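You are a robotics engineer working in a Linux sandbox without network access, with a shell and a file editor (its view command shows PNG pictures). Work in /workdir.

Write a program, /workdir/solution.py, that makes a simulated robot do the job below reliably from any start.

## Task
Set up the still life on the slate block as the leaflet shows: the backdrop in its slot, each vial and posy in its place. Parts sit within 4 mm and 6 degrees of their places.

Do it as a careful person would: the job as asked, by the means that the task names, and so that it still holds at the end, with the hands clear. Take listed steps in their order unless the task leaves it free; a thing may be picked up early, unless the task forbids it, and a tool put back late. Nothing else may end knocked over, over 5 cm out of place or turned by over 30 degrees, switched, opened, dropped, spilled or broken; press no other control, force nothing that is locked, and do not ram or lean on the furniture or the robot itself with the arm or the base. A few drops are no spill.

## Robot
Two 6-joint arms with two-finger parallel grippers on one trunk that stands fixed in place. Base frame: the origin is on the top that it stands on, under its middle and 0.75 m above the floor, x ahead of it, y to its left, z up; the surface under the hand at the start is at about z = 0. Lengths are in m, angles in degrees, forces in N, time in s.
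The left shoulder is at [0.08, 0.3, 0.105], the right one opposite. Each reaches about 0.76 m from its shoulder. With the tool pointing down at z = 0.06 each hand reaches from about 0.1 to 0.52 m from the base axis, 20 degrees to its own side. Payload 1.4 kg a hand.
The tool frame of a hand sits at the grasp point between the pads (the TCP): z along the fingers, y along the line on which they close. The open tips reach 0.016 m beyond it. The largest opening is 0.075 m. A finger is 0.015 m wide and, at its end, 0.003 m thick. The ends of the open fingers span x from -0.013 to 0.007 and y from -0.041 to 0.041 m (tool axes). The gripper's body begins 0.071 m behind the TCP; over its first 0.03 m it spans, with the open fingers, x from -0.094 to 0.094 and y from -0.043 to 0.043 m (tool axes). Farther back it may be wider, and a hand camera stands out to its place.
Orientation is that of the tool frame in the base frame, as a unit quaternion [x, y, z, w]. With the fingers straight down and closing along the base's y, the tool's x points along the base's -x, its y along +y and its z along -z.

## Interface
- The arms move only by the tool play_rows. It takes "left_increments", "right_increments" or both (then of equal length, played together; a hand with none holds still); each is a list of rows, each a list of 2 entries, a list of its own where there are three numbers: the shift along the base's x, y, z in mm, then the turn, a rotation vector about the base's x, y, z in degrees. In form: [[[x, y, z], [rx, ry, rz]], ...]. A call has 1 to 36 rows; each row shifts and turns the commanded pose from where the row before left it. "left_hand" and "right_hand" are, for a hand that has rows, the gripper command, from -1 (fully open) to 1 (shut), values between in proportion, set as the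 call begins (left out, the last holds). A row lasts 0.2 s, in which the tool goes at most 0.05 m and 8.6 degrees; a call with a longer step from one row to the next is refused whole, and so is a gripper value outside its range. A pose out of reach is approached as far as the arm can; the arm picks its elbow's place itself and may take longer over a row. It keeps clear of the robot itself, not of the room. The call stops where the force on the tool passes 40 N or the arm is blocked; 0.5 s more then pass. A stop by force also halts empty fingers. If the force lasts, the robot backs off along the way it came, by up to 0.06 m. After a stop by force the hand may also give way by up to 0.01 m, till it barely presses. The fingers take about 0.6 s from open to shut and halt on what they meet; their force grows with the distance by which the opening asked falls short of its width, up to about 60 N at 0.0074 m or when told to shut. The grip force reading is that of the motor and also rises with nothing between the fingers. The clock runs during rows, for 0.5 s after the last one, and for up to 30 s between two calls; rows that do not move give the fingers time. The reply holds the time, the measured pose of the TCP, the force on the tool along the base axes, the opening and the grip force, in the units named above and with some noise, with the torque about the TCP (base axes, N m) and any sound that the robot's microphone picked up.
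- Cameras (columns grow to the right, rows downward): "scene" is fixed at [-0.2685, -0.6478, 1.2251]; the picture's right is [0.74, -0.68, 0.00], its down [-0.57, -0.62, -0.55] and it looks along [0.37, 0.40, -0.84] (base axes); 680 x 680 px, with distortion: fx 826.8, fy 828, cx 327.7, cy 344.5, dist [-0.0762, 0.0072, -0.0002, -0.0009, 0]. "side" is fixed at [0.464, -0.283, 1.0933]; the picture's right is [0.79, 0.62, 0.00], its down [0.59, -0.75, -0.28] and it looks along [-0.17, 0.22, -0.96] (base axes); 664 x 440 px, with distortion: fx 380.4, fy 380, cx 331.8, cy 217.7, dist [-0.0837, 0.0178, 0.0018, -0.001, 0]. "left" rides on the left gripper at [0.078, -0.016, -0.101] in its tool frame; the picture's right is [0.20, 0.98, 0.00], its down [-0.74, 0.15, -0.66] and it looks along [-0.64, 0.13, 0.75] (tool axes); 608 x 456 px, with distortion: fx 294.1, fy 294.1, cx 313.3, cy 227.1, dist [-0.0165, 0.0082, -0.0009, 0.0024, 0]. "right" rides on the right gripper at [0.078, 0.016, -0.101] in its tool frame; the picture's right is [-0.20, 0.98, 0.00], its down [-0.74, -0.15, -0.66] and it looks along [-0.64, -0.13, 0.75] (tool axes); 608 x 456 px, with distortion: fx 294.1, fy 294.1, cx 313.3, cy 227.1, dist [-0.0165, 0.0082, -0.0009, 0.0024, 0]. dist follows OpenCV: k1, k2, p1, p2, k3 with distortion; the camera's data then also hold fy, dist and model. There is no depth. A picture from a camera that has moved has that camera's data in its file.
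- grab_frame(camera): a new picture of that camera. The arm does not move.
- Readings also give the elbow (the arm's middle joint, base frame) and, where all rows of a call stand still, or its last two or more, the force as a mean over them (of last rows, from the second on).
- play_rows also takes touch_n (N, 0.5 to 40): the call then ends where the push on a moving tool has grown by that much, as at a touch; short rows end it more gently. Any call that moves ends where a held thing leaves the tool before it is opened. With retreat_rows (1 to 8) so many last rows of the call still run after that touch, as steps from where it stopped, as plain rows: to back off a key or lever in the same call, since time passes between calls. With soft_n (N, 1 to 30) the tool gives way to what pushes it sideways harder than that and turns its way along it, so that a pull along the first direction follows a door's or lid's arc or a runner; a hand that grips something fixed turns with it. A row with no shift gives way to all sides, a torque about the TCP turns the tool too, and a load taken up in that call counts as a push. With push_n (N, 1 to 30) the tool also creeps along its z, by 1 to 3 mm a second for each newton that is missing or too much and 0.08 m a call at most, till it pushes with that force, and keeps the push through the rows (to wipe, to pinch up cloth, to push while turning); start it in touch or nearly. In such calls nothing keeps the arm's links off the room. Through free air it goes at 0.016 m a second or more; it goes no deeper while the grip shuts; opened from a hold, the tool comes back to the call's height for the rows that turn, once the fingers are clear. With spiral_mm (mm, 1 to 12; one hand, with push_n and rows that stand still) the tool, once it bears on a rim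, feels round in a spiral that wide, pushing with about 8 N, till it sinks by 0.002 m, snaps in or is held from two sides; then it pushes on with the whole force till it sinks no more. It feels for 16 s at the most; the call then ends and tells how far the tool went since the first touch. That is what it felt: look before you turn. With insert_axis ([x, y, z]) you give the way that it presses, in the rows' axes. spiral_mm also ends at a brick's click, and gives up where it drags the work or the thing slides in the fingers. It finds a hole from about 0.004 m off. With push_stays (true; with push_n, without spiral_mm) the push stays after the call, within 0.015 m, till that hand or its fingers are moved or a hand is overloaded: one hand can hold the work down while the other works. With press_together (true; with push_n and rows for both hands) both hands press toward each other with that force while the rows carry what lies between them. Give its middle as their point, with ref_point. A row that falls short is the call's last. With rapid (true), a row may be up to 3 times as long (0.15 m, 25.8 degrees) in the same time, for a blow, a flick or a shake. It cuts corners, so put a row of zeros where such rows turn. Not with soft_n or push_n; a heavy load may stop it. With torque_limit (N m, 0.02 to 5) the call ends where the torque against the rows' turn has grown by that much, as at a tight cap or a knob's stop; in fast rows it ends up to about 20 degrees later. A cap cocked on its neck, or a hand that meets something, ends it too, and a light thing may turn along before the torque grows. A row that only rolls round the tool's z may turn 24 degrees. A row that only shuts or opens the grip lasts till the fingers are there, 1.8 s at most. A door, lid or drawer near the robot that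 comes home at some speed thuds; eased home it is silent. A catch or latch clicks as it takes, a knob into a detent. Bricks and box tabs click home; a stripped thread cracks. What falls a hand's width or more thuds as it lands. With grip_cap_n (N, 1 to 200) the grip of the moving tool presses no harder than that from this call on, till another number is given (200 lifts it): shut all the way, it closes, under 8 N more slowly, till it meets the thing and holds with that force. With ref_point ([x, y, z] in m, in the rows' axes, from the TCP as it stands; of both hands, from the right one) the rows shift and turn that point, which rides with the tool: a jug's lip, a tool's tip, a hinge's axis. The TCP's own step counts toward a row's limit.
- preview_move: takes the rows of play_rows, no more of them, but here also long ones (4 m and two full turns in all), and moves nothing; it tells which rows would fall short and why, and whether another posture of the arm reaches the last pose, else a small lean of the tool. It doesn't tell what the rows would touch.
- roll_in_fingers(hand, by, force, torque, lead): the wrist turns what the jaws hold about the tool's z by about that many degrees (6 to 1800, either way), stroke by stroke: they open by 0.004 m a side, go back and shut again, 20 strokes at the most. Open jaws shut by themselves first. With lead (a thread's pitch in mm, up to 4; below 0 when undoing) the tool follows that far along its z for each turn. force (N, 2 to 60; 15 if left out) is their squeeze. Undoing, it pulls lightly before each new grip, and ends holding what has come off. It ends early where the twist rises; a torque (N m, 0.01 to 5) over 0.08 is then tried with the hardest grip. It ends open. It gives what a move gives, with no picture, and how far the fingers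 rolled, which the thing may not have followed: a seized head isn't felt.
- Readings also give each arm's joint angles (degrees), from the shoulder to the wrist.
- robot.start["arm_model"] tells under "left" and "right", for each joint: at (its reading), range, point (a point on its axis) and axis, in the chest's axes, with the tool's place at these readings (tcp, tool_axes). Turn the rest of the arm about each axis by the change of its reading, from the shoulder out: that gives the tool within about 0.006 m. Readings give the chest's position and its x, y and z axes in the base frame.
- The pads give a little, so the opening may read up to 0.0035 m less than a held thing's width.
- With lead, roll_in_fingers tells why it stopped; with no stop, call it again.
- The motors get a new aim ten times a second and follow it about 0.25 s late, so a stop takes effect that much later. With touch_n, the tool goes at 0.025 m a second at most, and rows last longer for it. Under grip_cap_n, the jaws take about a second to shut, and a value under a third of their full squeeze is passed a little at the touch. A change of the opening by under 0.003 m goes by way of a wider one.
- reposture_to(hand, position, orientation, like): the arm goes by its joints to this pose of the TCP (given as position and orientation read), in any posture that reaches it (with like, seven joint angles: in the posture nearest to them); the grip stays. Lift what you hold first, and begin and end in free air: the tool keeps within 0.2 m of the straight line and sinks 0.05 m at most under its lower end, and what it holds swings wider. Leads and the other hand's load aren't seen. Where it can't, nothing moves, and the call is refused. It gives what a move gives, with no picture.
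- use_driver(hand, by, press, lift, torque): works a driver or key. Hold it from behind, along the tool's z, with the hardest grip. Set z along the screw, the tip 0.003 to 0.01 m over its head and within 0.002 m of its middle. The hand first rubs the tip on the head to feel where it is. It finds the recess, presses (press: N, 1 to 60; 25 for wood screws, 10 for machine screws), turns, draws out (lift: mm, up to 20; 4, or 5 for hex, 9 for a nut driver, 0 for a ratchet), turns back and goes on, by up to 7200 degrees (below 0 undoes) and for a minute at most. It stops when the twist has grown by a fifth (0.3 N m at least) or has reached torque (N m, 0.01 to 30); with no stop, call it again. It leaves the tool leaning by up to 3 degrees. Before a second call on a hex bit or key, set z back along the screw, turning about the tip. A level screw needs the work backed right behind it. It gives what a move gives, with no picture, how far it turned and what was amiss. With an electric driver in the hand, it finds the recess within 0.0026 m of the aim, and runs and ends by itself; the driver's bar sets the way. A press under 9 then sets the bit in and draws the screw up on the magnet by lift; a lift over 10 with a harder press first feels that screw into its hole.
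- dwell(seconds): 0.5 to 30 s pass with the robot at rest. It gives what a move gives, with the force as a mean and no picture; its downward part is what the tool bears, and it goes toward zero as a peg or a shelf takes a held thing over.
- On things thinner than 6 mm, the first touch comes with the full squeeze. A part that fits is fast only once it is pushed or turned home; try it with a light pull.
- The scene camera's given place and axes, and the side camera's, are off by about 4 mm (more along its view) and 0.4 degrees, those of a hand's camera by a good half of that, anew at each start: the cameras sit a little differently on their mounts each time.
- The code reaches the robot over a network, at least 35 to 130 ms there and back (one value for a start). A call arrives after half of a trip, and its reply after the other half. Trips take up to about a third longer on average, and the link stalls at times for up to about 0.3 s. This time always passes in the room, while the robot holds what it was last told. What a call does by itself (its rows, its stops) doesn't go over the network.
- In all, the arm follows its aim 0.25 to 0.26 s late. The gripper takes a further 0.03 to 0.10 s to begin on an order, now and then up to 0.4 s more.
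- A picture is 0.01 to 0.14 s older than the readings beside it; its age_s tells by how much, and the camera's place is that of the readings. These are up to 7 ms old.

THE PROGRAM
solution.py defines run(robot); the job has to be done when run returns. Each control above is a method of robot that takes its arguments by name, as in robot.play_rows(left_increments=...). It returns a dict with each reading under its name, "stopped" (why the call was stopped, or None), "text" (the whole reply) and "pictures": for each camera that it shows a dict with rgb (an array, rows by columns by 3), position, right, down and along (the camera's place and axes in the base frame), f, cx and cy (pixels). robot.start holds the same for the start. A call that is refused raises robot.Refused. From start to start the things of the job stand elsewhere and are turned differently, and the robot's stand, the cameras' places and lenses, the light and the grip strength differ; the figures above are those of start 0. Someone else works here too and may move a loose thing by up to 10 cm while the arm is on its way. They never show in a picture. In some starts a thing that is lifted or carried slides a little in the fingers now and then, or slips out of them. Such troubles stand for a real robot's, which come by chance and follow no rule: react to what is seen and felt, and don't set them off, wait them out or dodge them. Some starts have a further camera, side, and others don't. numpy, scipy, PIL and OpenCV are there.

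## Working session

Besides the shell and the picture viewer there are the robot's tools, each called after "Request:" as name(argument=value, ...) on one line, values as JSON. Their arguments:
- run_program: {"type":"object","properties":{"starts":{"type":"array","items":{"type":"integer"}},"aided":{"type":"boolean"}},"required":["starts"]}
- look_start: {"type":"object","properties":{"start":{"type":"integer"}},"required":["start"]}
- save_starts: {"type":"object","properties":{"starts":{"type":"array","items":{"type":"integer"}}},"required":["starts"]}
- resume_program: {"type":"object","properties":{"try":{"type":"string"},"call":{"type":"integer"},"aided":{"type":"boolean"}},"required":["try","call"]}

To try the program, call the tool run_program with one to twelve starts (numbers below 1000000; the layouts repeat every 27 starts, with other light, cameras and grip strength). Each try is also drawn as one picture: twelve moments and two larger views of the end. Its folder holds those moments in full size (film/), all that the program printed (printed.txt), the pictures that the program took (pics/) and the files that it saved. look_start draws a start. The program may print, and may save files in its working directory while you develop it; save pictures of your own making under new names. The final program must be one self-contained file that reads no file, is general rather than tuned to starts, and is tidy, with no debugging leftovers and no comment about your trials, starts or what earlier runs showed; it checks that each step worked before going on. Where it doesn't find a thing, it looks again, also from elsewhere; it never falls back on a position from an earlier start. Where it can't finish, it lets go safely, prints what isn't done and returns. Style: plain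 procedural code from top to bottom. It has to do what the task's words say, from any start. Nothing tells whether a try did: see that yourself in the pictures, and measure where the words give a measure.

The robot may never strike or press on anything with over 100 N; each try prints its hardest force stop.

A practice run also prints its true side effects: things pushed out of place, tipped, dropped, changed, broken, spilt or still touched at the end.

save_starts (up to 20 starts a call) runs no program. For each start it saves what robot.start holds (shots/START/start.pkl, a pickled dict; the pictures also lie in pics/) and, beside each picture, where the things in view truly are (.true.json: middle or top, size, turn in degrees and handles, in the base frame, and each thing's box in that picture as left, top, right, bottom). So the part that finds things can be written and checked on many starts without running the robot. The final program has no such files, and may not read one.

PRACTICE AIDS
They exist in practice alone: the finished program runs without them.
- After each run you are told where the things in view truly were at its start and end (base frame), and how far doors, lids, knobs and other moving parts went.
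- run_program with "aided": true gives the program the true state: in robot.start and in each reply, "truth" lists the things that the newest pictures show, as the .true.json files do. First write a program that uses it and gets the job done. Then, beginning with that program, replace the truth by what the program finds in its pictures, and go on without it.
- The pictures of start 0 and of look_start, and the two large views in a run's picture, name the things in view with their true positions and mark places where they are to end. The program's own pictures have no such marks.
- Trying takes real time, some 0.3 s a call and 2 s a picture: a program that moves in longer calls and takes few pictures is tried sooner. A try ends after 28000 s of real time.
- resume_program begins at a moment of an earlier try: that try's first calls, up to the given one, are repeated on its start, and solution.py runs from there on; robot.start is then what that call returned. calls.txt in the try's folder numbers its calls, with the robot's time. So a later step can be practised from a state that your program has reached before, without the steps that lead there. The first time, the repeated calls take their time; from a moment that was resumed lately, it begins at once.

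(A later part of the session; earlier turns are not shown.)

```bash
cd /workdir && cat src/d_see.py
```

```text
from c_room import *
# ---------------------------------------------------------------- what the pictures show

# Colour classes as (hue, half range, least saturation), and contrasts as weights on log red, green and blue.
HUES = {"blue": (221, 20, 0.3), "green": (108, 28, 0.33), "orange": (19, 8, 0.55), "teal": (172, 20, 0.35),
        "pink": (346, 13, 0.42), "yellow": (42, 9, 0.66), "straw": (36, 12, 0.44), "wood": (31, 7, 0.44)}
CONTRASTS = {"dark": (-1, -1, -1), "light": (1.4, 1.4, 1.4), "pale": (-8, 0, 8), "warm": (3.3, 0, -3.3),
             "paper": (-1, 0, 5), "bluer": (-3.3, 0, 3.3), "greener": (-6, 6, 0), "redder": (5, -5, 0),
             "any": (-8, 0, 8)}
EDGE_DOUBT = {"block": 0.15, "board": 0.4, "vial": 0.25, "posy": 0.45}
GLASS = {"blue": "bluer", "green": "greener", "orange": "redder"}
FINGER_HULL = 0.001 * np.array([(3, 0, 16), (-3, 0, 16), (3, 3, 16), (-3, 3, 16), (4, 0, -60), (4, 24, -42),
                                (4, 24, -85), (-60, 0, -40), (-92, 0, -50), (-92, 24, -85)])
RECENT_MAPS = {}


def feature(rgb, key):
    """A colour class (0 to 1) or a contrast (about 1 across a clear edge) of colours (n, m, 3)."""
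    if key in CONTRASTS:
        return np.log(rgb + 12) @ np.array(CONTRASTS[key], np.float32)
    hue, spread, least = HUES[key]
    hsv = cv2.cvtColor(rgb.astype(np.float32) / 255, cv2.COLOR_RGB2HSV)
    return (np.clip((spread - abs((hsv[..., 0] - hue + 180) % 360 - 180)) / 4 + 0.5, 0, 1)
            * np.clip((hsv[..., 1] - least) / 0.12 + 0.5, 0, 1) * np.clip(hsv[..., 2] / 0.08 - 1, 0, 1))


def smoothed(view):
    return cv2.GaussianBlur(view["rgb"].astype(np.float32), (0, 0), 0.7)


def feature_map(view, key):
    tag = view["number"], key
    RECENT_MAPS[tag] = RECENT_MAPS.pop(tag) if tag in RECENT_MAPS else feature(smoothed(view), key)
    if len(RECENT_MAPS) > 36:
        del RECENT_MAPS[next(iter(RECENT_MAPS))]
    return RECENT_MAPS[tag]


def corners(x, y, z):
    return np.array([(a, b, c) for a in x for b in y for c in z], float)


def mask_robot(view, joints, widths, mount):
    """Notes for each pixel how many centimetres the view is free of the robot."""
    free = np.full(view["rgb"].shape[:2], 255, np.uint8)
    balls = [np.c_[np.linspace(a, b, count), np.full(count, radius)] for a, b, radius, count in (
        ((0, 0, 0.02), (0, 0, 0.06), 0.05, 2), ((-0.01, 0, 0.11), (-0.161, 0, 0.544), 0.018, 30),
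        ((-0.161, 0, 0.544), (-0.161, 0, 0.7), 0.02, 8), ((-0.113, -0.025, 0.669), (-0.113, 0.025, 0.669), 0.05, 2))]
    for hand in HANDS:
        if hand == view["name"]:
            half = widths[hand] / 2
            finger = FINGER_HULL + [0, half, 0]
            for hull in (finger, finger * [1, -1, 1], corners((-0.09, 0.004), (-0.043, 0.043), (-0.1, -0.066)),
                         corners((-0.02, 0.004), (-half, 0.04 - half), (-0.07, -0.058))):
                outline = pixels(view, apply(inverse(mount), hull)).astype(np.int32)
                cv2.fillConvexPoly(free, cv2.convexHull(outline), 0)
        else:
            centres, radii, _, points = arm_balls(hand, joints[hand][None], widths[hand], np.zeros((0, 4)))
            balls += [np.c_[centres[0], radii], np.c_[np.linspace(points[1][0], points[2][0], 9), np.full(9, 0.042)],
                      [np.r_[FOOT[hand] + [0, 0, 0.05], 0.05]]]
    balls = np.vstack(balls)
    balls = balls[np.argsort(-np.linalg.norm(balls[:, :3] - view["pose"][:3, 3], axis=1))]
    local, beyond = apply(inverse(view["pose"]), balls[:, :3]), free.copy()
    for uv, point, radius in zip(pixels(view, local), local, balls[:, 3]):
        if point[2] > 0.5 * np.linalg.norm(point):
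            size = view["f"][0] * (radius + 0.006) * np.linalg.norm(point) / point[2] ** 2
            cv2.circle(beyond, (int(uv[0]), int(uv[1])), int(size), max(100 * (np.linalg.norm(point) - radius) - 4, 0), -1)
    free[[0, -1]], free[:, [0, -1]] = 0, 0
    view["free"] = cv2.erode(np.minimum(free, beyond), np.ones((5, 5), np.uint8))


def uncovered(view, uv, distance=2.54):
    return sample(view["free"], uv) > 100 * distance


# An outline is a list of strokes: points, outward normals, tangents, how deep the inside is, and its feature.

def stroke(a, b, normal, count, key, depth=1.0):
    share = (np.arange(count)[:, None] + 0.5) / count
    return (np.array(a) * (1 - share) + np.array(b) * share, np.tile(np.array(normal, float), (count, 1)),
            np.tile(unit(np.subtract(b, a)), (count, 1)), depth, key)


def ring(centre, radius, count, key):
    angle = np.arange(count) * 2 * np.pi / count
    normal = np.c_[np.cos(angle), np.sin(angle), 0 * angle]
    return centre + radius * normal, normal, np.cross(UP, normal), radius, key


def rectangle(centre, u, v, counts, key):
    centre, u, v = np.array(centre), np.array(u), np.array(v)
    return [stroke(centre + s * b - a, centre + s * b + a, s * unit(b), count, key, np.linalg.norm(b))
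            for a, b, count in ((u, v, counts[0]), (v, u, counts[1])) for s in (-1, 1)]


def flanks(radius, low, high, count, key):
    """Both sides of a round thing that is seen from along -y."""
    return [stroke((s * radius, 0, low), (s * radius, 0, high), (s, 0, 0), count, key, radius) for s in (-1, 1)]


def cap(z, way, key, half=0.003, count=1, y=0.0):
    return stroke((-half, y, z), (half, y, z), (0, 0, way), count, key)


def hole_rings(count, filled=()):
    return [ring(np.array([COLUMN[name] * HOLE_PITCH, HOLE_Y, BLOCK_TOP]), HOLE_RADIUS, count, "dark")
            for name in VIALS if name not in filled]


def rough_outline(name):
    kind = kind_of(name)
    if kind == "vial":
        return flanks(0.009, 0.003, VIAL_HEIGHT[name] - 0.006, 4, name) + [
            cap(-0.002, -1, name), cap(VIAL_HEIGHT[name], 1, name)]
    if kind == "posy":
        return flanks(0.017, 0.15, 0.195, 4, name) + flanks(0.005, 0.0, 0.12, 6, "straw") + [
            cap(0, -1, "straw"), cap(0.2, 1, name, 0.008, 2)]
    if kind == "block":
        return (rectangle((0, 0, BLOCK_TOP), (BLOCK_HALF[0], 0, 0), (0, BLOCK_HALF[1], 0), (5, 2), "pale") + hole_rings(4)
                + rectangle((0, SLOT_Y, BLOCK_TOP), (SLOT_HALF[0], 0, 0), (0, SLOT_HALF[1], 0), (5, 1), "dark")[:1])
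    if kind == "board":
        return rectangle((0, 0, BOARD_HEIGHT / 2), (BOARD_HALF, 0, 0), (0, 0, BOARD_HEIGHT / 2), (6, 6), "pale")[1:] + [
            stroke((s * 0.05, 0, 0), (s * 0.09, 0, 0), (0, 0, -1), 1, "pale") for s in (-1, 1)] + [
            stroke((-0.04, s * 0.032, 0.003), (0.04, s * 0.032, 0.003), (0, s * 0.8, -0.6), 3, "wood") for s in (-1, 1)]
    if kind == "leaflet":
        return rectangle((0, -0.023, 0.1325), (0.21, 0, 0), (0, 0.0735, 0.1325), (8, 6), "paper")
    if kind == "table":
        return rectangle((0, 0, 0), (TABLE_HALF[0] - 0.008, 0, 0), (0, TABLE_HALF[1] - 0.008, 0), (18, 10), "light")
    return rectangle((0, 0, 0.012), (0.013, 0, 0), (0, 0.1, 0), (1, 6), "wood")


def facing(poses, eye):
    """The turn about a round thing's own axis that has it seen from along -y."""
    local = np.einsum("...ij,...i->...j", poses[..., :3, :3], eye - poses[..., :3, 3])
    return about(2, np.arctan2(local[..., 0], -local[..., 1]))


def fine_outline(name, pose, view):
    """The edges of a thing that show in a view, in the thing's frame."""
    eye = apply(inverse(pose), view["pose"][:3, 3])
    pixel = np.linalg.norm(eye) / view["f"][0]
    if name == "block":
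        return block_outline(eye, pixel, view["seated"])
    if name == "board":
        return board_outline(eye, pixel, pose[2, :3])
    if name in VIALS:
        return vial_outline(name, eye, pixel)
    # The fingers squeeze a posy thin along its whole length.
    thin = np.linalg.norm(unit(eye[:2]) * [min(view["gripped"].get(name, 1) / 0.012, 1), 1])
    return round_outline(eye, [cap(0, -1, "warm", 0.003, 5, -0.004 * np.sign(eye[2]))], "warm",
                         [(0.005 * thin, 0.018, 0.09, 20), (0.0058 * thin, 0.007, 0.014, 3), (0.0058 * thin, 0.094, 0.115, 10)])


def block_outline(eye, pixel, seated):
    """The vials that stand in the block count as parts of it."""
    strokes = hole_rings(24, seated)
    if "board" not in seated:
        slot = max(SLOT_HALF[1], 1.1 * pixel / max(unit(eye[1:])[1], 0.3))
        strokes += rectangle((0, SLOT_Y, BLOCK_TOP), (SLOT_HALF[0], 0, 0), (0, slot, 0), (24, 2), "dark")
    for points, normal, tangent, depth, _ in rectangle((0, 0, BLOCK_TOP), (BLOCK_HALF[0], 0, 0), (0, BLOCK_HALF[1], 0), (24, 12), ""):
        side_seen = unit(eye - points.mean(0)) @ normal[0]
        if side_seen < -0.01:
            strokes.append((points, normal, tangent, depth, "dark"))
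        if side_seen * BLOCK_TOP > 4.4 * pixel:
            strokes.append((points * [1, 1, 0], 0 * normal - UP, tangent, depth, "dark"))
        if side_seen > 0.5 * np.linalg.norm(eye) and not (normal[0, 1] > 0 and "board" in seated):
            strokes.append((points, normal, tangent, depth, "any"))
    for name in VIALS:
        if name in seated:
            foot = place_of(name, np.eye(4))[:3, 3]
            strokes += [(points + foot, *rest) for points, *rest in vial_outline(name, eye - foot, pixel, BLOCK_TOP - BLOCK_FLOOR)]
    return strokes


def board_outline(eye, pixel, up):
    near, strokes = np.array([0, np.sign(eye[1]) * BOARD_THICK / 2, 0]), []
    for points, normal, tangent, depth, key in rectangle(
            (0, 0, BOARD_HEIGHT / 2), (BOARD_HALF, 0, 0), (0, 0, BOARD_HEIGHT / 2), (40, 40), "any"):
        rim_seen = unit(eye - points.mean(0)) @ normal[0]
        if rim_seen * BOARD_THICK > 1.5 * pixel and up @ normal[0] > 0.7:
            strokes += [(points - near, normal, tangent, depth, "light"), (points + near, normal, tangent, depth, "dark")]
        else:
            strokes.append((points - near * np.sign(rim_seen), normal, tangent, depth, key))
    return strokes


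def vial_outline(name, eye, pixel, sunk=0.0):
    top, strokes = VIAL_HEIGHT[name] * UP, []
    steep = unit(eye - top)[2]
    points, normal, tangent, depth, _ = ring(top, RIM_RADIUS, 24, "")
    half_rim = np.maximum(1.1 * pixel * np.hypot(normal[:, 1] / max(steep, 0.01), normal[:, 0]), RIM_HALF)
    sharp = half_rim < (0.0024 if sunk else 0.0014)
    for way, key in ((-1, "dark"), (1, "light")):
        strokes.append(((points + way * half_rim[:, None] * normal)[sharp], normal[sharp], tangent[sharp], depth, key))
    if sunk and steep > 0.93:
        return round_outline(eye, strokes, "", [])
    if not sunk and unit(eye)[2] < 0.93:
        points, normal, tangent, depth, key = ring(np.zeros(3), VIAL_RADIUS, 24, GLASS[name])
        front = normal[:, 1] * np.sign(eye[2]) < -0.45
        strokes.append((points[front], normal[front] - UP, tangent[front], depth, key))
    return round_outline(eye, strokes, GLASS[name], [(VIAL_RADIUS, sunk + 0.004, top[2] - 0.004, 10 if sunk else 16)])


def round_outline(eye, strokes, key, sections):
    """These strokes and the flanks of round sections, turned to face the eye."""
    away = np.hypot(eye[0], eye[1])
    for radius, low, high, count in sections:
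        if away > 3 * radius:
            strokes += [(points * [np.sqrt(1 - (radius / away) ** 2), 1, 1] - [0, radius ** 2 / away, 0], *rest)
                        for points, *rest in flanks(radius, low, high, count, key)]
    spin = facing(np.eye(4), eye).T
    return [(points @ spin, normal @ spin, tangent @ spin, *rest) for points, normal, tangent, *rest in strokes]


def match(views, name, poses, gap):
    """How well each pose's outline parts the thing's colour from its surroundings, and how much of it is in view."""
    strokes = rough_outline(name)
    count = sum(len(s[0]) for s in strokes)
    total, seen = np.zeros(len(poses)), np.zeros(len(poses))
    for view in views:
        rotation = poses[:, :3, :3]
        if name in COLUMN:
            rotation = rotation @ facing(poses, view["pose"][:3, 3])
        rotation = (np.swapaxes(rotation, 1, 2) @ view["pose"][:3, :3]).astype(np.float32)
        origin = apply(inverse(view["pose"]), poses[:, None, :3, 3]).astype(np.float32)
        for points, normal, _, depth, key in strokes:
            probes = np.vstack([points - normal * min(gap, depth), points + normal * gap]).astype(np.float32)
            uv = pixels(view, probes @ rotation + origin).reshape(len(poses), 2, -1, 2)
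            value, free = sample(feature_map(view, key), uv), uncovered(view, uv).all(1)
            total += (np.clip(value[:, 0] - value[:, 1], -0.5, 1) * free).sum(1)
            seen += free.sum(1)
    results = [(total / (seen + 0.6 * count), seen / count)]
    if name == "block":
        results += [match(views, part, place_of(part, poses), gap) for part in views[-1]["seated"] - set(POSIES)]
    return np.sum(results, 0)


def search(views, name, poses, spread, hinge=np.eye(4), gap=0.012):
    """The pose that matches best, starting from these and varying them about the hinge in ever finer steps."""
    score = np.concatenate([match(views, name, poses[k:k + 4000], gap)[0] for k in range(0, len(poses), 4000)])
    for keep in (60, 20, 6, 2, 1):
        poses = poses[np.argsort(-score)[:keep]]
        steps = RANDOM.uniform(-1, 1, (max(60, 600 // len(poses)), 6)) @ spread.T
        steps[0] = 0
        trials = poses[:, None] @ (hinge @ nudge(steps) @ inverse(hinge))
        gap, spread = max(0.7 * gap, 0.004), 0.55 * spread
        score = match(views, name, trials.reshape(-1, 4, 4), gap)[0].reshape(len(poses), -1)
        poses, score = trials[np.arange(len(poses)), score.argmax(1)], score.max(1)
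    return poses[0], score[0]


def level_poses(places, yaws, z=0.0):
    places = np.c_[places[:, :2], np.full(len(places), z)]
    return frame(about(2, np.radians(yaws))[None], places[:, None]).reshape(-1, 4, 4)


def grid(x, y, step):
    return np.stack(np.meshgrid(np.arange(*x, step), np.arange(*y, step), [0.0]), -1).reshape(-1, 3)


def coloured_places(views, key, table, z, count):
    """The spots at this height over the table that most look like the colour."""
    places = apply(table, grid((-0.59, 0.59), (-0.39, 0.39), 0.006)) + z * UP
    total, seen = 0.0, 0.5
    for view in views:
        uv = project(view, places)
        free = uncovered(view, uv)
        total, seen = total + sample(feature_map(view, key), uv) * free, seen + free
    return places[np.argsort(-total / seen)[:count]]


def find_table(views):
    poses = level_poses(grid((0.0, 0.5), (-0.4, 0.4), 0.02), np.arange(-150, -29, 2.5))
    feet = np.einsum("nij,nki->nkj", poses[:, :2, :2], np.array([[0.06, 0.3], [0.06, -0.3], [0, 0]]) - poses[:, None, :2, 3])
    poses = poses[(abs(feet) < TABLE_HALF).all((1, 2))]
    return search(views, "table", poses, np.diag([0.015, 0.015, 0, 0, 0, 0.025]), gap=0.025)


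def find_anywhere(views, name, table):
    """The best match for a thing as it stands or lies anywhere on the table."""
    if name == "leaflet":
        poses = table @ level_poses(grid((-0.45, 0.45), (-0.1, 0.33), 0.02), np.arange(-30, 31, 5))
        return search(views, name, poses, np.diag([0.015, 0.015, 0, 0, 0, 0.06]), gap=0.025)
    if name == "block":
        places = apply(table, grid((-0.55, 0.55), (-0.35, 0.35), 0.012)) + BLOCK_TOP * UP
        total, seen = 0.0, 0.5
        for view in views:
            uv = project(view, places)
            free = uncovered(view, uv)
            slate = sample(feature_map(view, "pale"), uv) + 0.3 * sample(feature_map(view, "dark"), uv)
            if free.any():
                total, seen = total + np.clip(slate - np.median(slate[free]), 0, 1.5) * free, seen + free
        places = places[np.argsort(-total / seen)[:900]]
        return search(views, name, level_poses(places, np.arange(0, 360, 8)), np.diag([0.008, 0.008, 0, 0, 0, 0.08]))
    if name == "board":
        places = coloured_places(views, "wood", table, 0.015, 700)
        places = np.unique(np.round((places[:, None] + grid((-0.03, 0.04), (-0.03, 0.04), 0.01)).reshape(-1, 3) / 0.012), axis=0)
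        return search(views, name, level_poses(places * 0.012, np.arange(0, 180, 7.5), 0.006), np.diag([0.008, 0.008, 0, 0.01, 0, 0.08]), gap=0.015)
    if name == "rest":
        poses = level_poses(coloured_places(views, "wood", table, 0.014, 600), np.arange(0, 180, 5))
        return search(views, name, poses, np.diag([0.005, 0.008, 0, 0, 0, 0.05]))
    if name in VIALS:
        poses = level_poses(coloured_places(views, name, table, VIAL_HEIGHT[name] / 2, 400), [0])
        return search(views, name, poses, np.diag([0.005, 0.005, 0, 0, 0, 0]))
    poses = lying(level_poses(coloured_places(views, name, table, 0.022, 120), np.arange(0, 360, 3)), 0.02, POSY_HEAD)
    return search(views, name, poses, np.diag([0, 0.005, 0.008, 0.04, 0, 0]), frame(position=(0, 0, 0.12)))


def find_near(views, name, old):
    """The best match for a thing that has been pushed along the table."""
    poses = old @ level_poses(grid((-0.12, 0.13), (-0.12, 0.13), 0.012), np.arange(-30, 31, 10))
    return search(views, name, poses, np.diag([0.01, 0.01, 0, 0, 0, 0.1]))


def find_fallen(views, name, table):
    """The best matches for a vial (either way round) or a posy that lies on the bare table."""
    if name in POSIES:
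        poses = level_poses(coloured_places(views, name, table, 0.022, 120), np.arange(0, 360, 3))
        poses = lying(poses, POSY_RESTING + 0.07 * POSY_SLOPE, POSY_HEAD, POSY_SLOPE)
        return [search(views, name, poses, np.diag([0, 0.005, 0.008, 0.04, 0, 0]), frame(position=0.12 * UP))[0]]
    half = VIAL_HEIGHT[name] / 2
    poses = lying(level_poses(coloured_places(views, name, table, VIAL_RADIUS, 150), np.arange(0, 180, 10)), VIAL_RADIUS, half)
    pose = search(views, name, poses, np.diag([0, 0.005, 0.005, 0.1, 0, 0]), frame(position=half * UP))[0]
    return [pose, pose @ frame(about(0, np.pi), 2 * half * UP)]


def in_sight(eye, points, blockers, within=False):
    """Which points no obstacle hides from the eye; those marked as within aren't hidden by one that they lie in."""
    clear = np.ones(np.broadcast_shapes(np.shape(eye), np.shape(points))[:-1], bool)
    for rotation, centre, half, rounding, _ in blockers:
        start, way = (eye - centre) @ rotation, (points - eye) @ rotation + 1e-12
        a, b = (-half - rounding - 0.002 - start) / way, (half + rounding + 0.002 - start) / way
        enter, leave = np.minimum(a, b).max(-1), np.maximum(a, b).min(-1)
        clear &= (enter > leave) | (enter > 1) | (leave < 0) | (within & (leave > 1))
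    return clear


def colour_shares(views, name, pose, blockers):
    """For each view that shows a vial's body or a posy's head there, how much of that has the part's colour."""
    width, heights = (0.008, (0.16, 0.175, 0.19)) if name in POSIES else (0.005, VIAL_HEIGHT[name] * np.array([0.5, 0.65, 0.8]))
    shares = []
    for view in views:
        eye = view["pose"][:3, 3]
        points = apply(pose, corners((-width, 0, width), (0,), heights) @ facing(pose, eye).T)
        uv = project(view, points)
        seen = uncovered(view, uv, np.linalg.norm(points - eye, axis=1)) & in_sight(eye, points, blockers)
        if seen.sum() > 5:
            shares.append(sample(feature_map(view, name), uv[seen]).mean())
    return np.array(shares)


def trace(view, to_camera, strokes, reach):
    """For each point of an outline, the nearest fitting edge in the picture: its pixel, its normal, seen, found."""
    points, normal, tangent = (np.vstack([s[k] for s in strokes]) for k in range(3))
    weights = np.vstack([np.tile(CONTRASTS[s[4]], (len(s[0]), 1)) for s in strokes])
    uv = pixels(view, apply(to_camera, points))
    along = unit(pixels(view, apply(to_camera, points + 1e-4 * tangent)) - uv)
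    across = np.c_[-along[:, 1], along[:, 0]]
    across *= np.where(((pixels(view, apply(to_camera, points + 1e-4 * normal)) - uv) * across).sum(1) < 0, -1, 1)[:, None]
    steps = np.arange(-reach - 1.5, reach + 1.6, 0.5)
    line = uv[:, None] + across[:, None] * steps[:, None]
    rgb = sample(smoothed(view), [line + k * along[:, None] for k in (-1, 0, 1)]).mean(0)
    slope = np.linalg.norm(rgb[:, 2:] - rgb[:, :-2], axis=2)
    before, here, after = slope[:, 1:-3], slope[:, 2:-2], slope[:, 3:-1]
    tone = np.einsum("nsc,nc->ns", np.log(rgb + 12), weights)
    contrast = np.clip(tone[:, :-6] - tone[:, 6:], 0.4 * np.concatenate([[s[4] == "any"] * len(s[0]) for s in strokes])[:, None], 1)
    merit = ((here >= before) & (here > after) & (here > 5) & (contrast > 0.15)) * contrast * np.minimum(here / 14, 1)
    merit = merit * np.exp(-(steps[3:-3] / reach) ** 2)
    pick = (np.arange(len(uv)), merit.argmax(1))
    offset = steps[3:-3][pick[1]] + 0.25 * (before - after)[pick] / np.minimum((before - 2 * here + after)[pick], -1e-6)
    seen = uncovered(view, line, np.linalg.norm(apply(to_camera, points), axis=1)[:, None]).all(1)
    return points, uv + across * offset[:, None], across, seen, merit[pick] > 0


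def fit(view, name, pose, spread, blockers, start, first_reach=6):
    """Fits a thing's outline to the edges in a view, within the spread about its expected pose; each stroke may be a little off."""
    x, prior = six_of(inverse(pose) @ start), np.linalg.inv(spread)
    to_camera, doubt = inverse(view["pose"]) @ pose, EDGE_DOUBT[kind_of(name)]
    swell_doubt = 1e-6 + 0.0005 * (name in POSIES) * view["f"][0] / np.linalg.norm(apply(to_camera, 0.08 * UP))
    swell = 0.0
    for reach in (first_reach, first_reach / 2, 2, 2):
        now = pose @ nudge(x)
        strokes = fine_outline(name, now, view)
        points, uv, across, seen, found = trace(view, to_camera @ nudge(x), strokes, reach + round(abs(swell)))
        if name in VIALS and name == view["in hand"]:  # its rim stands out in front of the fingers
            seen |= points[:, 2] > VIAL_HEIGHT[name] - 0.001
        head = [grown(solids(name, now)[1], -0.008)] if name in POSIES else []
        on_vial = (points[:, 2] > BLOCK_TOP + 0.001) & (name == "block")
        seen &= in_sight(view["pose"][:3, 3], apply(now, points), blockers + head, on_vial)
        member = np.repeat(np.eye(len(strokes)), [len(s[0]) for s in strokes], 0)
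        member = np.c_[member * np.where(on_vial, 0.45, doubt)[:, None], np.full(len(points), swell_doubt)]
        points, uv, across, member = (values[found & seen] for values in (points, uv, across, member))
        varied = to_camera @ nudge(x + 1e-6 * np.eye(7, 6))
        misses = ((pixels(view, points @ np.swapaxes(varied[:, :3, :3], 1, 2) + varied[:, None, :3, 3]) - uv) * across).sum(-1)
        miss, slopes = misses[6], (misses[:6] - misses[6]).T / 1e-6
        for softness in (0.6, 0.4, 0.3, 0.25, 0.25):
            trust = 6 / (1 + ((miss - swell) / (softness * reach)) ** 2)
            shared = member * trust[:, None]
            offsets = np.linalg.solve(member.T @ shared + np.eye(len(member.T)), shared.T)
            weight = np.diag(trust) - shared @ offsets
            information = slopes.T @ weight @ slopes
            step = np.linalg.solve(information + prior, slopes.T @ weight @ miss + prior @ x)
            x, miss = x - step, miss - slopes @ step
            swell = swell_doubt * offsets[-1] @ miss
    hits, own = int((abs(miss - swell) < 0.7 + member[:, :-1].sum(1)).sum()), block_diag(turn(x[3:]), turn(x[3:] / 2))
    return {"pose": pose @ nudge(x), "hits": hits, "visible": int(seen.sum()), "share": hits / max(seen.sum(), 1),
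            "information": own.T @ information @ own,
            "rest": own.T @ np.linalg.solve(information + 0.1 * prior, slopes.T @ weight @ miss)}
```

```bash
cd /workdir && cat src/f_move.py && cat dev.py && cat tmp/t26.py && cat ed.py build.py
```

```text
from e_plan import *
# ---------------------------------------------------------------- moving

# Per joint: how far friction holds it back, how that and its sag grow with each N m of weight, and its N m a radian.
STICTION = np.radians([0.45, 0.43, 0.3, 0.6, 0.62, 0.63])
STICTION_UNDER_LOAD = np.radians([0, 0.095, 0.105, 0.25, 0.8, 0])
SAG = np.radians([0, 0.023, 0.027, 0.08, 0.55, 0])
MOST_DROOP = np.radians([0.4, 0.6, 0.6, 1.5, 1.5, 1.5])
STIFFNESS = np.array([80, 80, 80, 10, 10, 10.0])
SWAY = np.array([1, 1, -1, 1, 1, 1])
LINK_MASS = ((0, 0, 0, 0), (1.47, 0, 0, 0.13), (0.98, 0.12, 0, 0.054), (0.47, 0.06, 0, 0.054), (0.4, 0, 0, 0), (0.7, 0.075, 0, -0.005))
OUT_OF_REACH = "out of reach"
HELD_WIDTH = {"board": (0.0009, 0.005), "vial": (0.0155, 0.022), "posy": (0.002, 0.014)}


def check(condition, trouble):
    if not condition:
        raise RuntimeError(trouble)


def weight_torques(hand, q):
    rotations, points, _ = chain(hand, q)
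    weights = [(mass, points[k] + rotations[k] @ centre) for k, (mass, *centre) in enumerate(LINK_MASS)]
    moments = np.array([sum(mass * (centre - points[k]) for mass, centre in weights[k:]) for k in range(6)])
    return 9.81 * (np.cross(UP, moments) * [rotations[k][:, JOINT_AXIS[k]] for k in range(6)]).sum(1)


def joint_error(hand, q, trend, values):
    """How far the joints are from their readings: offset, play after the last motion, sag, and play under the weight."""
    torque = weight_torques(hand, q)
    return values[..., 0:6] + values[..., 6:12] * trend + values[..., 12:18] * torque + values[..., 18:24] * np.tanh(torque / 0.06)


def aim_for(job, hand, q, trend=0):
    """What to ask of the motors for a posture, and how far friction would hold each joint back from it."""
    torque = weight_torques(hand, q)
    return (q - joint_error(hand, q, trend, arm_values(job, hand)) - SAG * torque + job["droop"][hand],
            STICTION + STICTION_UNDER_LOAD * abs(torque))


def motor_angles(hand, pose):
    return joints_for(hand, STAND[hand] @ pose)[0]


def motor_pose(hand, angles):
    return inverse(STAND[hand]) @ tool_pose(hand, angles)


def arm_values(job, hand):
    return job["value"][job["index"][hand]]


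def tool_of(job, hand):
    return tool_pose(hand, job["q"][hand])


def take_readings(job, reply):
    job["reply"] = reply
    for hand in HANDS:
        job["read"][hand] = frame(Rotation.from_quat(reply[hand + "_orientation"]).as_matrix(), reply[hand + "_position"])
        angles = motor_angles(hand, job["read"][hand])
        job["q"][hand] = angles + joint_error(hand, angles, job["trend"][hand], arm_values(job, hand))
        job["width"][hand] = reply[hand + "_width"]


def send(job, hand, aims, **options):
    """Plays the rows that lead the commanded pose through these poses; tells why they were stopped, if so."""
    rows, before = [], job["aim"][hand]
    for aim in aims:
        shift, spin = 1000 * (aim - before)[:3, 3], np.degrees(turn_vector(aim[:3, :3] @ before[:3, :3].T))
        count = int(max(np.linalg.norm(shift) / 48, np.linalg.norm(spin) / 8.4)) + 1
        shift, spin = (shift / count).round(1), (spin / count).round(2)
        rows += [[shift, spin]] * count
        before = frame(turn(np.radians(count * spin)) @ before[:3, :3], before[:3, 3] + 0.001 * count * shift)
    job["aim"][hand] = before
    for chunk in np.array_split(np.array(rows), -(-len(rows) // 36)):
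        take_readings(job, job["robot"].play_rows(**{hand + "_increments": chunk.tolist()}, **options))
        if job["reply"]["stopped"] or OUT_OF_REACH in job["reply"]["text"]:
            job["aim"][hand] = job["read"][hand]
            return job["reply"]["stopped"] or OUT_OF_REACH
    return None


def follow(job, hand, postures, **options):
    """Goes through postures, one a row, aiming ahead by what the joints' friction holds back."""
    aims, before, trend = [], job["q"][hand], job["trend"][hand]
    for q in postures:
        trend, before = np.clip(trend + (q - before) / 0.004, -1, 1), q
        angles, stiction = aim_for(job, hand, q, trend)
        aims.append(angles + 0.9 * stiction * trend)
    job["trend"][hand] = trend
    return send(job, hand, motor_pose(hand, aims + [aims[-1], angles]), **options)


def paced(hand, way, step):
    """Postures along a way, about a step of the tool apart, easing in and out."""
    line = np.vstack([between(a, b, 0.003) for a, b in zip(way, way[1:])])
    moves = six_of(inverse(tool_pose(hand, line[:-1])) @ tool_pose(hand, line[1:]))
    length = np.r_[0, np.cumsum(np.max([np.linalg.norm(moves[:, :3], axis=1), 0.33 * np.linalg.norm(moves[:, 3:], axis=1),
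                                        0.25 * abs(np.diff(line, axis=0)).max(1)], 0) + 1e-9)]
    count = int(length[-1] / step) + 3
    steps = np.minimum(np.minimum(np.arange(count) + 1.0, count - 0.4 - np.arange(count)), 2.5)
    return np.array([np.interp(np.cumsum(steps) / steps.sum() * length[-1], length, angles) for angles in line.T]).T


def clear_way(job, hand, goal, berth):
    """Postures, one a row, that bring the arm with its load to a goal, as far from everything as can be found."""
    name, grip = job["held"].get(hand, (None, None))
    ends, bulk = np.array([job["q"][hand], goal]), (job["width"][hand], load_of(name, grip) if name else NO_LOAD)
    spare = clearance(hand, ends, body_solids(hand, job["q"][OTHER[hand]], berth), *bulk).min() - 0.025
    for berth, margin in ((np.clip(berth + spare, 0, berth), 0.028), (0, 0.022), (0, 0.012), (0, 0.012)):
        way = find_way(hand, *ends, obstacles_for(job, hand, [name], berth), *bulk, margin)
        if way is not None:
            break
    check(way is not None, f"the {hand} arm has no clear way")
    return paced(hand, way, 0.03 if name else 0.04)


def travel(job, hand, goal):
    """Brings the arm to a posture; where the robot won't go so near itself, it goes back and farther round."""
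    start = job["q"][hand]
    job["droop"][hand] *= abs(goal - start).max() < 0.5
    for berth in (0.035, 0.08):
        stopped = follow(job, hand, clear_way(job, hand, goal, berth))
        carry_along(job, hand)
        if not stopped or abs(job["q"][hand] - goal).max() < 0.06:
            return
        check(stopped == OUT_OF_REACH, f"the {hand} arm was stopped: {stopped}")
        follow(job, hand, clear_way(job, hand, start, 0))
        carry_along(job, hand)
    check(False, f"the {hand} arm can't get past the robot's body")


def try_travel(job, hand, goal):
    """Travels where that is only of use, not needed; tells whether it got there."""
    try:
        travel(job, hand, goal)
    except RuntimeError:
        log("no travel", traceback.format_exc()[-200:])  # DEV
        return False
    return True


def blend(a, b, count):
    share = np.arange(1, count + 1)[:, None] / count
    return frame(turn(share * turn_vector(b[:3, :3] @ a[:3, :3].T)) @ a[:3, :3], a[:3, 3] + share * (b - a)[:3, 3])


def glide(job, hand, pose, step=0.008, **options):
    """Moves the tool straight to a pose."""
    now = tool_of(job, hand)
    move = six_of(inverse(now) @ pose)
    count = int(max(np.linalg.norm(move[:3]), 0.2 * np.linalg.norm(move[3:])) / step) + 1
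    stopped = follow(job, hand, joints_for(hand, blend(now, pose, count))[0], **options)
    carry_along(job, hand)
    return stopped


def settle(job, hand, pose, tolerance=0.0015, sway=1.4, point=(0, 0, 0)):
    """Frees the joints from their friction by a fading sway about the pose, until a point of the tool rests there."""
    q = joints_for(hand, pose)[0]
    job["trend"][hand] = np.zeros(6)
    for gain in (0.6, 0.5, 0.4, 0.3):
        angles, stiction = aim_for(job, hand, q)
        sizes = np.arange(sway, 0.3, -0.15)
        sizes = np.r_[np.repeat(sizes * (-1) ** np.arange(len(sizes))[::-1], 2), 0]
        send(job, hand, motor_pose(hand, angles + np.outer(sizes, SWAY * stiction)))
        carry_along(job, hand)
        job["droop"][hand] = np.clip(job["droop"][hand] + gain * (q - job["q"][hand]), -MOST_DROOP, MOST_DROOP)
        tool, sway = tool_of(job, hand), min(sway, 1.2)
        miss = np.r_[(apply(tool, point) - apply(pose, point)) * [1, 1, 0.5], 0.08 * six_of(inverse(pose) @ tool)[3:]]
        if np.linalg.norm(miss) < tolerance or force_on(job, hand) > 7:
            break


def bear(job, hand, poses, points, forces, sway=0.9):
    """Leads the tool through poses, swaying against the joints' friction, while it presses with forces at points."""
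    q = joints_for(hand, poses)[0]
    rotations, origins, _ = chain(hand, q)
    torques = np.stack([(np.cross(rotation[:, :, axis], points - origin) * forces).sum(1)
                        for rotation, origin, axis in zip(rotations, origins, JOINT_AXIS)], 1)
    sizes = sway * np.resize([1, 1, -1, -1], len(q)) * np.minimum(np.arange(len(q))[::-1] / 3, 1)
    job["trend"][hand] = np.zeros(6)
    angles, stiction = aim_for(job, hand, q[-1])
    send(job, hand, motor_pose(hand, angles + q - q[-1] + torques / STIFFNESS + np.outer(sizes, SWAY * stiction)))
    carry_along(job, hand)


def force_on(job, hand):
    return np.linalg.norm(job["reply"][hand + "_contact_force"])


def holding(job, hand):
    least, most = HELD_WIDTH[kind_of(job["held"][hand][0])]
    return least < job["width"][hand] < most


def carry_along(job, hand):
    if hand in job["held"]:
        name, grip = job["held"][hand]
        job["world"][name] = tool_of(job, hand) @ inverse(grip)
        job["spots"].pop(name, None)
        check(holding(job, hand), f"the {hand} hand has no hold of the {title_of(name)}")


def set_fingers(job, hand, width, rows=2, **options):
    send(job, hand, [job["aim"][hand]] * rows, **{hand + "_hand": float(np.clip(1 - width / 0.0375, -1, 1))}, **options)
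    return job["width"][hand]


def park(job, hand):
    if abs(job["q"][hand] - PARKED[hand]).max() > 0.1:
        travel(job, hand, PARKED[hand])


def lift_clear(job, hand, table):
    """Raises a hand straight up and off a near wall, leaning it only as far as the wrist needs, and draws it in."""
    way, start = [job["q"][hand]], tool_of(job, hand)
    if clearance(hand, way[0], solids("table", table)[:1], job["width"][hand])[0] < 0.03:
        start = shifted(start, -0.02 * table[:3, 1])
    leans = turn(np.outer(np.arange(0, 1.2, 0.02), about(2, way[0][0]) @ [0, -1, 0])) @ start[:3, :3]
    for z in np.arange(start[2, 3] + 0.01, 0.32, 0.02):
        q, room = joints_for(hand, frame(leans, np.r_[start[:2, 3], z]))
        if room.max() > 0.02:
            way.append(q[np.argmax(room > 0.02)])
    check(not follow(job, hand, paced(hand, way + [np.r_[way[-1][0], LOOKOUT[1:]]], 0.03)), f"the {hand} arm can't rise")
import resource, pickle, time, os, traceback
np.set_printoptions(precision=2,suppress=True,linewidth=190)
DEV={'calls':0,'n':0}
def log(*a):
    with open('dev.txt','a') as f: print('[%d %.0fs cpu%.0f]'%(DEV['calls'],DEV.get('clock',0),time.process_time()),*a,file=f)
class Wrap:
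    def __init__(s,r): s.r=r; s.start=r.start; s.Refused=r.Refused
    def __getattr__(s,k):
        def f(**kw):
            out=getattr(s.r,k)(**kw); DEV['calls']+=1; DEV['clock']=out.get('clock',DEV.get('clock',0))
            if out.get('truth'): DEV['truth']=out['truth']
            with open('calls.pkl','ab') as g: pickle.dump((DEV['calls'],k,kw,{a:b for a,b in out.items() if a!='pictures'}),g)
            if out.get('stopped'): log('STOPPED',out['stopped'])
            return out
        return f
_make_view=make_view
def make_view(name,picture):
    v=_make_view(name,picture); DEV['n']+=1; os.makedirs('v',exist_ok=True)
    v['file']='v/%03d_%s.png'%(DEV['n'],name); v['call']=DEV['calls']; v['dir']=os.getcwd()
    cv2.imwrite(v['file'],np.asarray(picture['rgb'],np.uint8)[...,::-1]); return v
_mask=mask_robot
def mask_robot(view,joints,widths,mount):
    view['robot']=(dict(joints),dict(widths),mount); _mask(view,joints,widths,mount); DEV.setdefault('views',[]).append(view)
def save(job,tag):
    maps=[(v,{k:v.pop(k) for k in('rgb','free') if k in v}) for v in DEV['views']]
    pickle.dump(({k:x for k,x in job.items() if k!='robot'},STAND,JOINT_OFFSET,DEV),open('job_%03d_%s.pkl'%(DEV['calls'],tag),'wb'))
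    for v,m in maps: v.update(m)
    log('saved',tag,'MB',resource.getrusage(0).ru_maxrss//1024)
def revive(v):
    v['rgb']=cv2.imread(v['dir']+'/'+v['file'])[...,::-1].copy(); v['number']=next(VIEW_NUMBERS); _mask(v,*v['robot'])
def restore(robot,path):
    job,a,b,c=pickle.load(open(path,'rb')); STAND.update(a); JOINT_OFFSET.update(b); DEV.update(c); job['robot']=robot
    for v in job['views']: revive(v)
    if robot: take_readings(job,{k:v for k,v in robot.start.items() if k!='pictures'}) if 'left_position' in robot.start else None
    return job
_sight=sight
def sight(job,view,name):
    n=len(job.get('log',[])); r=_sight(job,view,name)
    if len(job.get('log',[]))>n:
        f=job['log'][-1][2]; f['verdict']=r
        with open('sight.txt','a') as g: print(DEV['calls'],view['file'],name,r,f['hits'],f['visible'],file=g)
    return r
MM=np.array([1e3]*3+[57.3]*3)
def mm(a,b): return np.r_[(a-b)[:3,3]*1e3,np.degrees(turn_vector(a[:3,:3]@b[:3,:3].T))].round(1)
def gs(g): return '(%d,%d,%d)'%(g[0,3]*1000,g[2,3]*1000,round(np.degrees(np.arctan2(g[0,2],-g[2,2]))))
TRUE={'slate block':'block','backdrop board':'board','short glass vial':'green','medium glass vial':'blue','tall glass vial':'orange','pink dried posy':'pink','teal dried posy':'teal','yellow dried posy':'yellow'}
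def _true(name):
    T={TRUE.get(t['name']):t for t in DEV.get('truth',[])}
    if 'block' in T: DEV['tblock']=T['block']
    if name not in T or 'tblock' not in DEV: return None
    b=DEV['tblock']; return apply(inverse(flat_frame(*b['centre'][:2],np.radians(b['yaw']))),T[name]['centre']),T[name].get('tilt')
def true_offset(name):
    t=_true(name)
    return t and '%s tilt %s'%(((t[0]-apply(place_of(name,np.eye(4)),middle_of(name)))*1000).round(1),t[1])
def true_error(job,name):
    t=_true(name)
    return t and '%s tilt %.1f/%s'%(((apply(inverse(job['world']['block'])@job['world'][name],middle_of(name))-t[0])*1000).round(1),np.degrees(np.arccos(min(1,job['world'][name][2,2]))),t[1])
# replay of the survey: t26.py RUN...
exec(open('/workdir/an.py').read())
class Stop(Exception): pass
def replay(run,side=True):
    ref,a,off,dev=pickle.load(open(glob.glob('/workdir/runs/%s/job_*cal.pkl'%run)[0],'rb')); C=calls(run)
    pic=lambda v:dict(rgb=img(v),right=v['read'][:3,0],down=v['read'][:3,1],along=v['read'][:3,2],position=v['read'][:3,3],f=v['f'][0],fy=v['f'][1],cx=v['c'][0],cy=v['c'][1],dist=v['dist'])
    V=[v for v in dev['views'] if v['call']<=20 and (side or v['name']!='side')]
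    class R: start=dict(C[0][3],pictures={v['name']:pic(v) for v in V if v['call']==0})
    job=begin(R); DEV['views']=[]; DEV['truth']=None
    for v in V:
        job['q'],job['width']=dict(v['robot'][0]),dict(v['robot'][1])
        if v['name'] in HANDS: job['trend'][v['name']]=v['trend']
        take_view(job,v['name'],pic(v))
    job['world']['unseen']=np.eye(4); t=time.process_time(); ok=find_all(job)
    W=job['world']; rel=lambda W,n: apply(inverse(W['block'])@W[n],middle_of(n))
    print(run,ok,*[np.degrees(JOINT_OFFSET[h]-off[h])[3:].round(1) for h in HANDS],[round(1000*np.linalg.norm(rel(W,n)-rel(ref['world'],n))) if n in W else n for n in THINGS[1:]],
      ['%d/%d'%(sum(n['trust']>.3 for n in job['sightings'] if n['view']['name']==h),sum(n['view']['name']==h for n in job['sightings'])) for h in HANDS],'cpu %.0f'%(time.process_time()-t))
    return job
log=lambda *a:None
if __name__=='__main__':
    side='noside' not in sys.argv
    for d in sorted(sum((glob.glob('/workdir/runs/%s/job_*cal.pkl'%a) for a in sys.argv[1:]),[])): replay(d.split('/')[3],side)
def sub(f,*pairs):
    s=open('/workdir/src/'+f).read()
    for a,b in pairs:
        assert s.count(a)>=1,(f,a); s=s.replace(a,b)
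    open('/workdir/src/'+f,'w').write(s)
def fn(f,name,text):
    s=open('/workdir/src/'+f).read()+'\n\n'
    i=s.index('\ndef '+name+'(')+1; j=s.index('\n\n\n',i)+3
    s=s[:i]+(text.strip('\n')+'\n\n\n' if text.strip() else '')+s[j:]
    open('/workdir/src/'+f,'w').write(s.rstrip('\n')+'\n')
import glob,re,sys
parts=[]
for f in sorted(glob.glob('/workdir/src/[a-z]_*.py')):
    s=re.sub(r'^from [a-z]_\w+ import \*\n','',open(f).read(),flags=re.M)
    if len(sys.argv)==1: s=re.sub(r'^.*# DEV\n','',s,flags=re.M)
    parts.append(s.strip('\n'))
for f in sys.argv[1:]: parts.append(open(f).read())
open('/workdir/solution.py','w').write('\n\n\n'.join(parts)+'\n')
compile(open('/workdir/solution.py').read(),'solution.py','exec')
```

```bash
cd /workdir && cat an.py && cat tmp/ov2.py && grep -n "try blue\|try board" runs/016_start51/dev.txt | cut -c1-200 | head -20; grep " blue " runs/016_start51/sight.txt | head -50 | tr '\n' ';'
```

```text
import sys,os,glob; sys.path[:0]=['/workdir']
from tools import load,true_world,perr,mont,read_joints,NAMES
import re as _re
for _f in sorted(glob.glob('/workdir/src/[a-z]_*.py')): exec(compile(_re.sub(r'^from [a-z]_\w+ import \*','',open(_f).read(),flags=_re.M),_f,'exec'))
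exec(open('/workdir/dev.py').read())
os.makedirs('/workdir/tmp/dry',exist_ok=True); os.chdir('/workdir/tmp/dry')
def calls(run):
    out=[]
    with open('/workdir/runs/%s/calls.pkl'%run,'rb') as f:
        while True:
            try: out.append(pickle.load(f))
            except EOFError: return out
def getjob(run,tag='end'): return restore(None,sorted(glob.glob('/workdir/runs/%s/job_*%s*.pkl'%(run,tag)))[-1])
def img(v): return np.ascontiguousarray(cv2.imread(v['dir']+'/'+v['file'])[...,::-1])
def overlay(v,name,pose,size=300,text='',bl=()):
    S=fine_outline(name,pose,v); P=np.vstack([s[0] for s in S]); uv=project(v,apply(pose,P)); im=img(v)
    ok=(uv>0).all(1)&(uv<im.shape[1::-1]).all(1)
    if not ok.any(): return np.zeros((size,size,3),np.uint8)
    c=(uv[ok].min(0)+uv[ok].max(0))/2; r=max((uv[ok].max(0)-uv[ok].min(0)).max()*.6,15); k=size/2/r
    A=np.array([[k,0,size/2-k*c[0]],[0,k,size/2-k*c[1]]]); out=cv2.warpAffine(im,A,(size,size),flags=cv2.INTER_CUBIC)
    if 'rgb' not in v: revive(v)
    _,e,_,seen,found=trace(v,inverse(v['pose'])@pose,S,2)
    seen&=in_sight(v['pose'][:3,3],apply(pose,P),bl,(P[:,2]>.031)&(name=='block'))
    for p,q,s,f in zip(uv[ok],e[ok],seen[ok],found[ok]):
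        col=(0,0,255) if not s else (0,255,0) if f and np.linalg.norm(p-q)<.9 else (255,0,0)
        cv2.circle(out,tuple(np.round((A@np.r_[p,1])*8).astype(int).tolist()),8,col,-1,cv2.LINE_AA,3)
    cv2.putText(out,text,(2,12),0,.42,(255,255,0),1); return out
# python tmp/ov2.py RUN:jobtag:name:view,view ...   overlays of logged fits
exec(open('/workdir/an.py').read())
ims=[]
for a in sys.argv[1:]:
    run,tag,name,vs=a.split(':'); job=restore(None,sorted(glob.glob('/workdir/runs/%s/job_*%s*.pkl'%(run,tag)))[0])
    for k in vs.split(','):
        v=DEV['views'][int(k)-1]
        f=sorted([f for n,w,f in job['log'] if n==name and w is v],key=lambda f:-f['hits'])
        ims.append(overlay(v,name,f[0]['pose'] if f else job['world'][name],420,'%s %s %s %s'%(run[4:],k,v['name'],'%d/%d'%(f[0]['hits'],f[0]['visible']) if f else '-')))
mont(ims,3,'ov.png')
2:[20 30s cpu11]     try board [254.  38.   6.] [-0.01 -0.    1.  ] [1, 1, 1, 1, 1, 1, 0, 1, 1, 1, 1, 0] 1169
3:[20 30s cpu11]     try blue [387.  10.   0.] [0. 0. 1.] [0, -1, 0, 0, -1, 1, 0, 0, 0, -1, 0, 0] 10
9:[27 64s cpu26]     try blue [389.   9.   0.] [0. 0. 1.] [0, -1, 0, 0, -1, 1, 0, 0, 0, -1, 0, 0, 0, 0, 0, -1] 8
10:[37 88s cpu37]     try blue [388.   9.   0.] [0. 0. 1.] [0, -1, 0, 0, -1, 1, 0, 0, 0, -1, 0, 0, 0, 0, 0, -1, 0, 0, 0, 0, 0, -1] 7
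11:[49 134s cpu53]     try blue [389.   8.   0.] [0. 0. 1.] [0, -1, 0, 0, -1, 1, 0, 0, 0, -1, 0, 0, 0, 0, 0, -1, 0, 0, 0, 0, 0, -1, 1, 0, 0, 1, 0, -1] 36
12:[53 152s cpu69]     try blue [389.   8.   0.] [0. 0. 1.] [0, -1, 0, 0, -1, 1, 0, 0, 0, -1, 0, 0, 0, 0, 0, -1, 0, 0, 0, 0, 0, -1, 1, 0, 0, 1, 0, -1, 0, 0, -1] 32
13:[64 190s cpu103]     try blue [391.   8.   0.] [0. 0. 1.] [0, 1, 0, 0, 1, 1, 0, 0, 0, 1, 0, 0, 0, 0, 0, 1, 0, 0, 0, 0, 0, 1, 1, 0, -1, 1, 0, 1, 0, 0, 1, 1, 1, 0, 0, 0, 1] 371
20 v/001_scene.png blue 0 0 0;20 v/002_side.png blue -1 0 32;20 v/003_left.png blue 0 0 0;20 v/004_scene.png blue 0 0 0;20 v/005_side.png blue -1 0 32;20 v/006_left.png blue 1 41 41;20 v/008_right.png blue 0 0 0;20 v/009_scene.png blue 0 0 0;20 v/010_side.png blue -1 0 32;20 v/011_right.png blue 0 0 0;27 v/001_scene.png blue 0 0 0;27 v/002_side.png blue -1 0 32;27 v/003_left.png blue 0 0 0;27 v/004_scene.png blue 0 0 0;27 v/005_side.png blue -1 0 32;27 v/006_left.png blue 1 41 41;27 v/008_right.png blue 0 0 0;27 v/009_scene.png blue 0 0 0;27 v/010_side.png blue -1 0 32;27 v/011_right.png blue 0 0 0;27 v/015_scene.png blue 0 0 0;27 v/016_side.png blue -1 0 32;37 v/001_scene.png blue 0 0 0;37 v/002_side.png blue -1 0 32;37 v/003_left.png blue 0 0 0;37 v/004_scene.png blue 0 0 0;37 v/005_side.png blue -1 0 32;37 v/006_left.png blue 1 41 41;37 v/008_right.png blue 0 0 0;37 v/009_scene.png blue 0 0 0;37 v/010_side.png blue -1 0 32;37 v/011_right.png blue 0 0 0;37 v/015_scene.png blue 0 0 0;37 v/016_side.png blue -1 0 32;37 v/021_scene.png blue 0 0 0;37 v/022_side.png blue -1 0 32;49 v/001_scene.png blue 0 0 0;49 v/002_side.png blue -1 0 32;49 v/003_left.png blue 0 0 0;49 v/004_scene.png blue 0 0 0;49 v/005_side.png blue -1 0 32;49 v/006_left.png blue 1 41 41;49 v/008_right.png blue 0 0 0;49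 v/009_scene.png blue 0 0 0;49 v/010_side.png blue -1 0 32;49 v/011_right.png blue 0 0 0;49 v/015_scene.png blue 0 0 0;49 v/016_side.png blue -1 0 32;49 v/021_scene.png blue 0 0 0;49 v/022_side.png blue -1 0 32;
```

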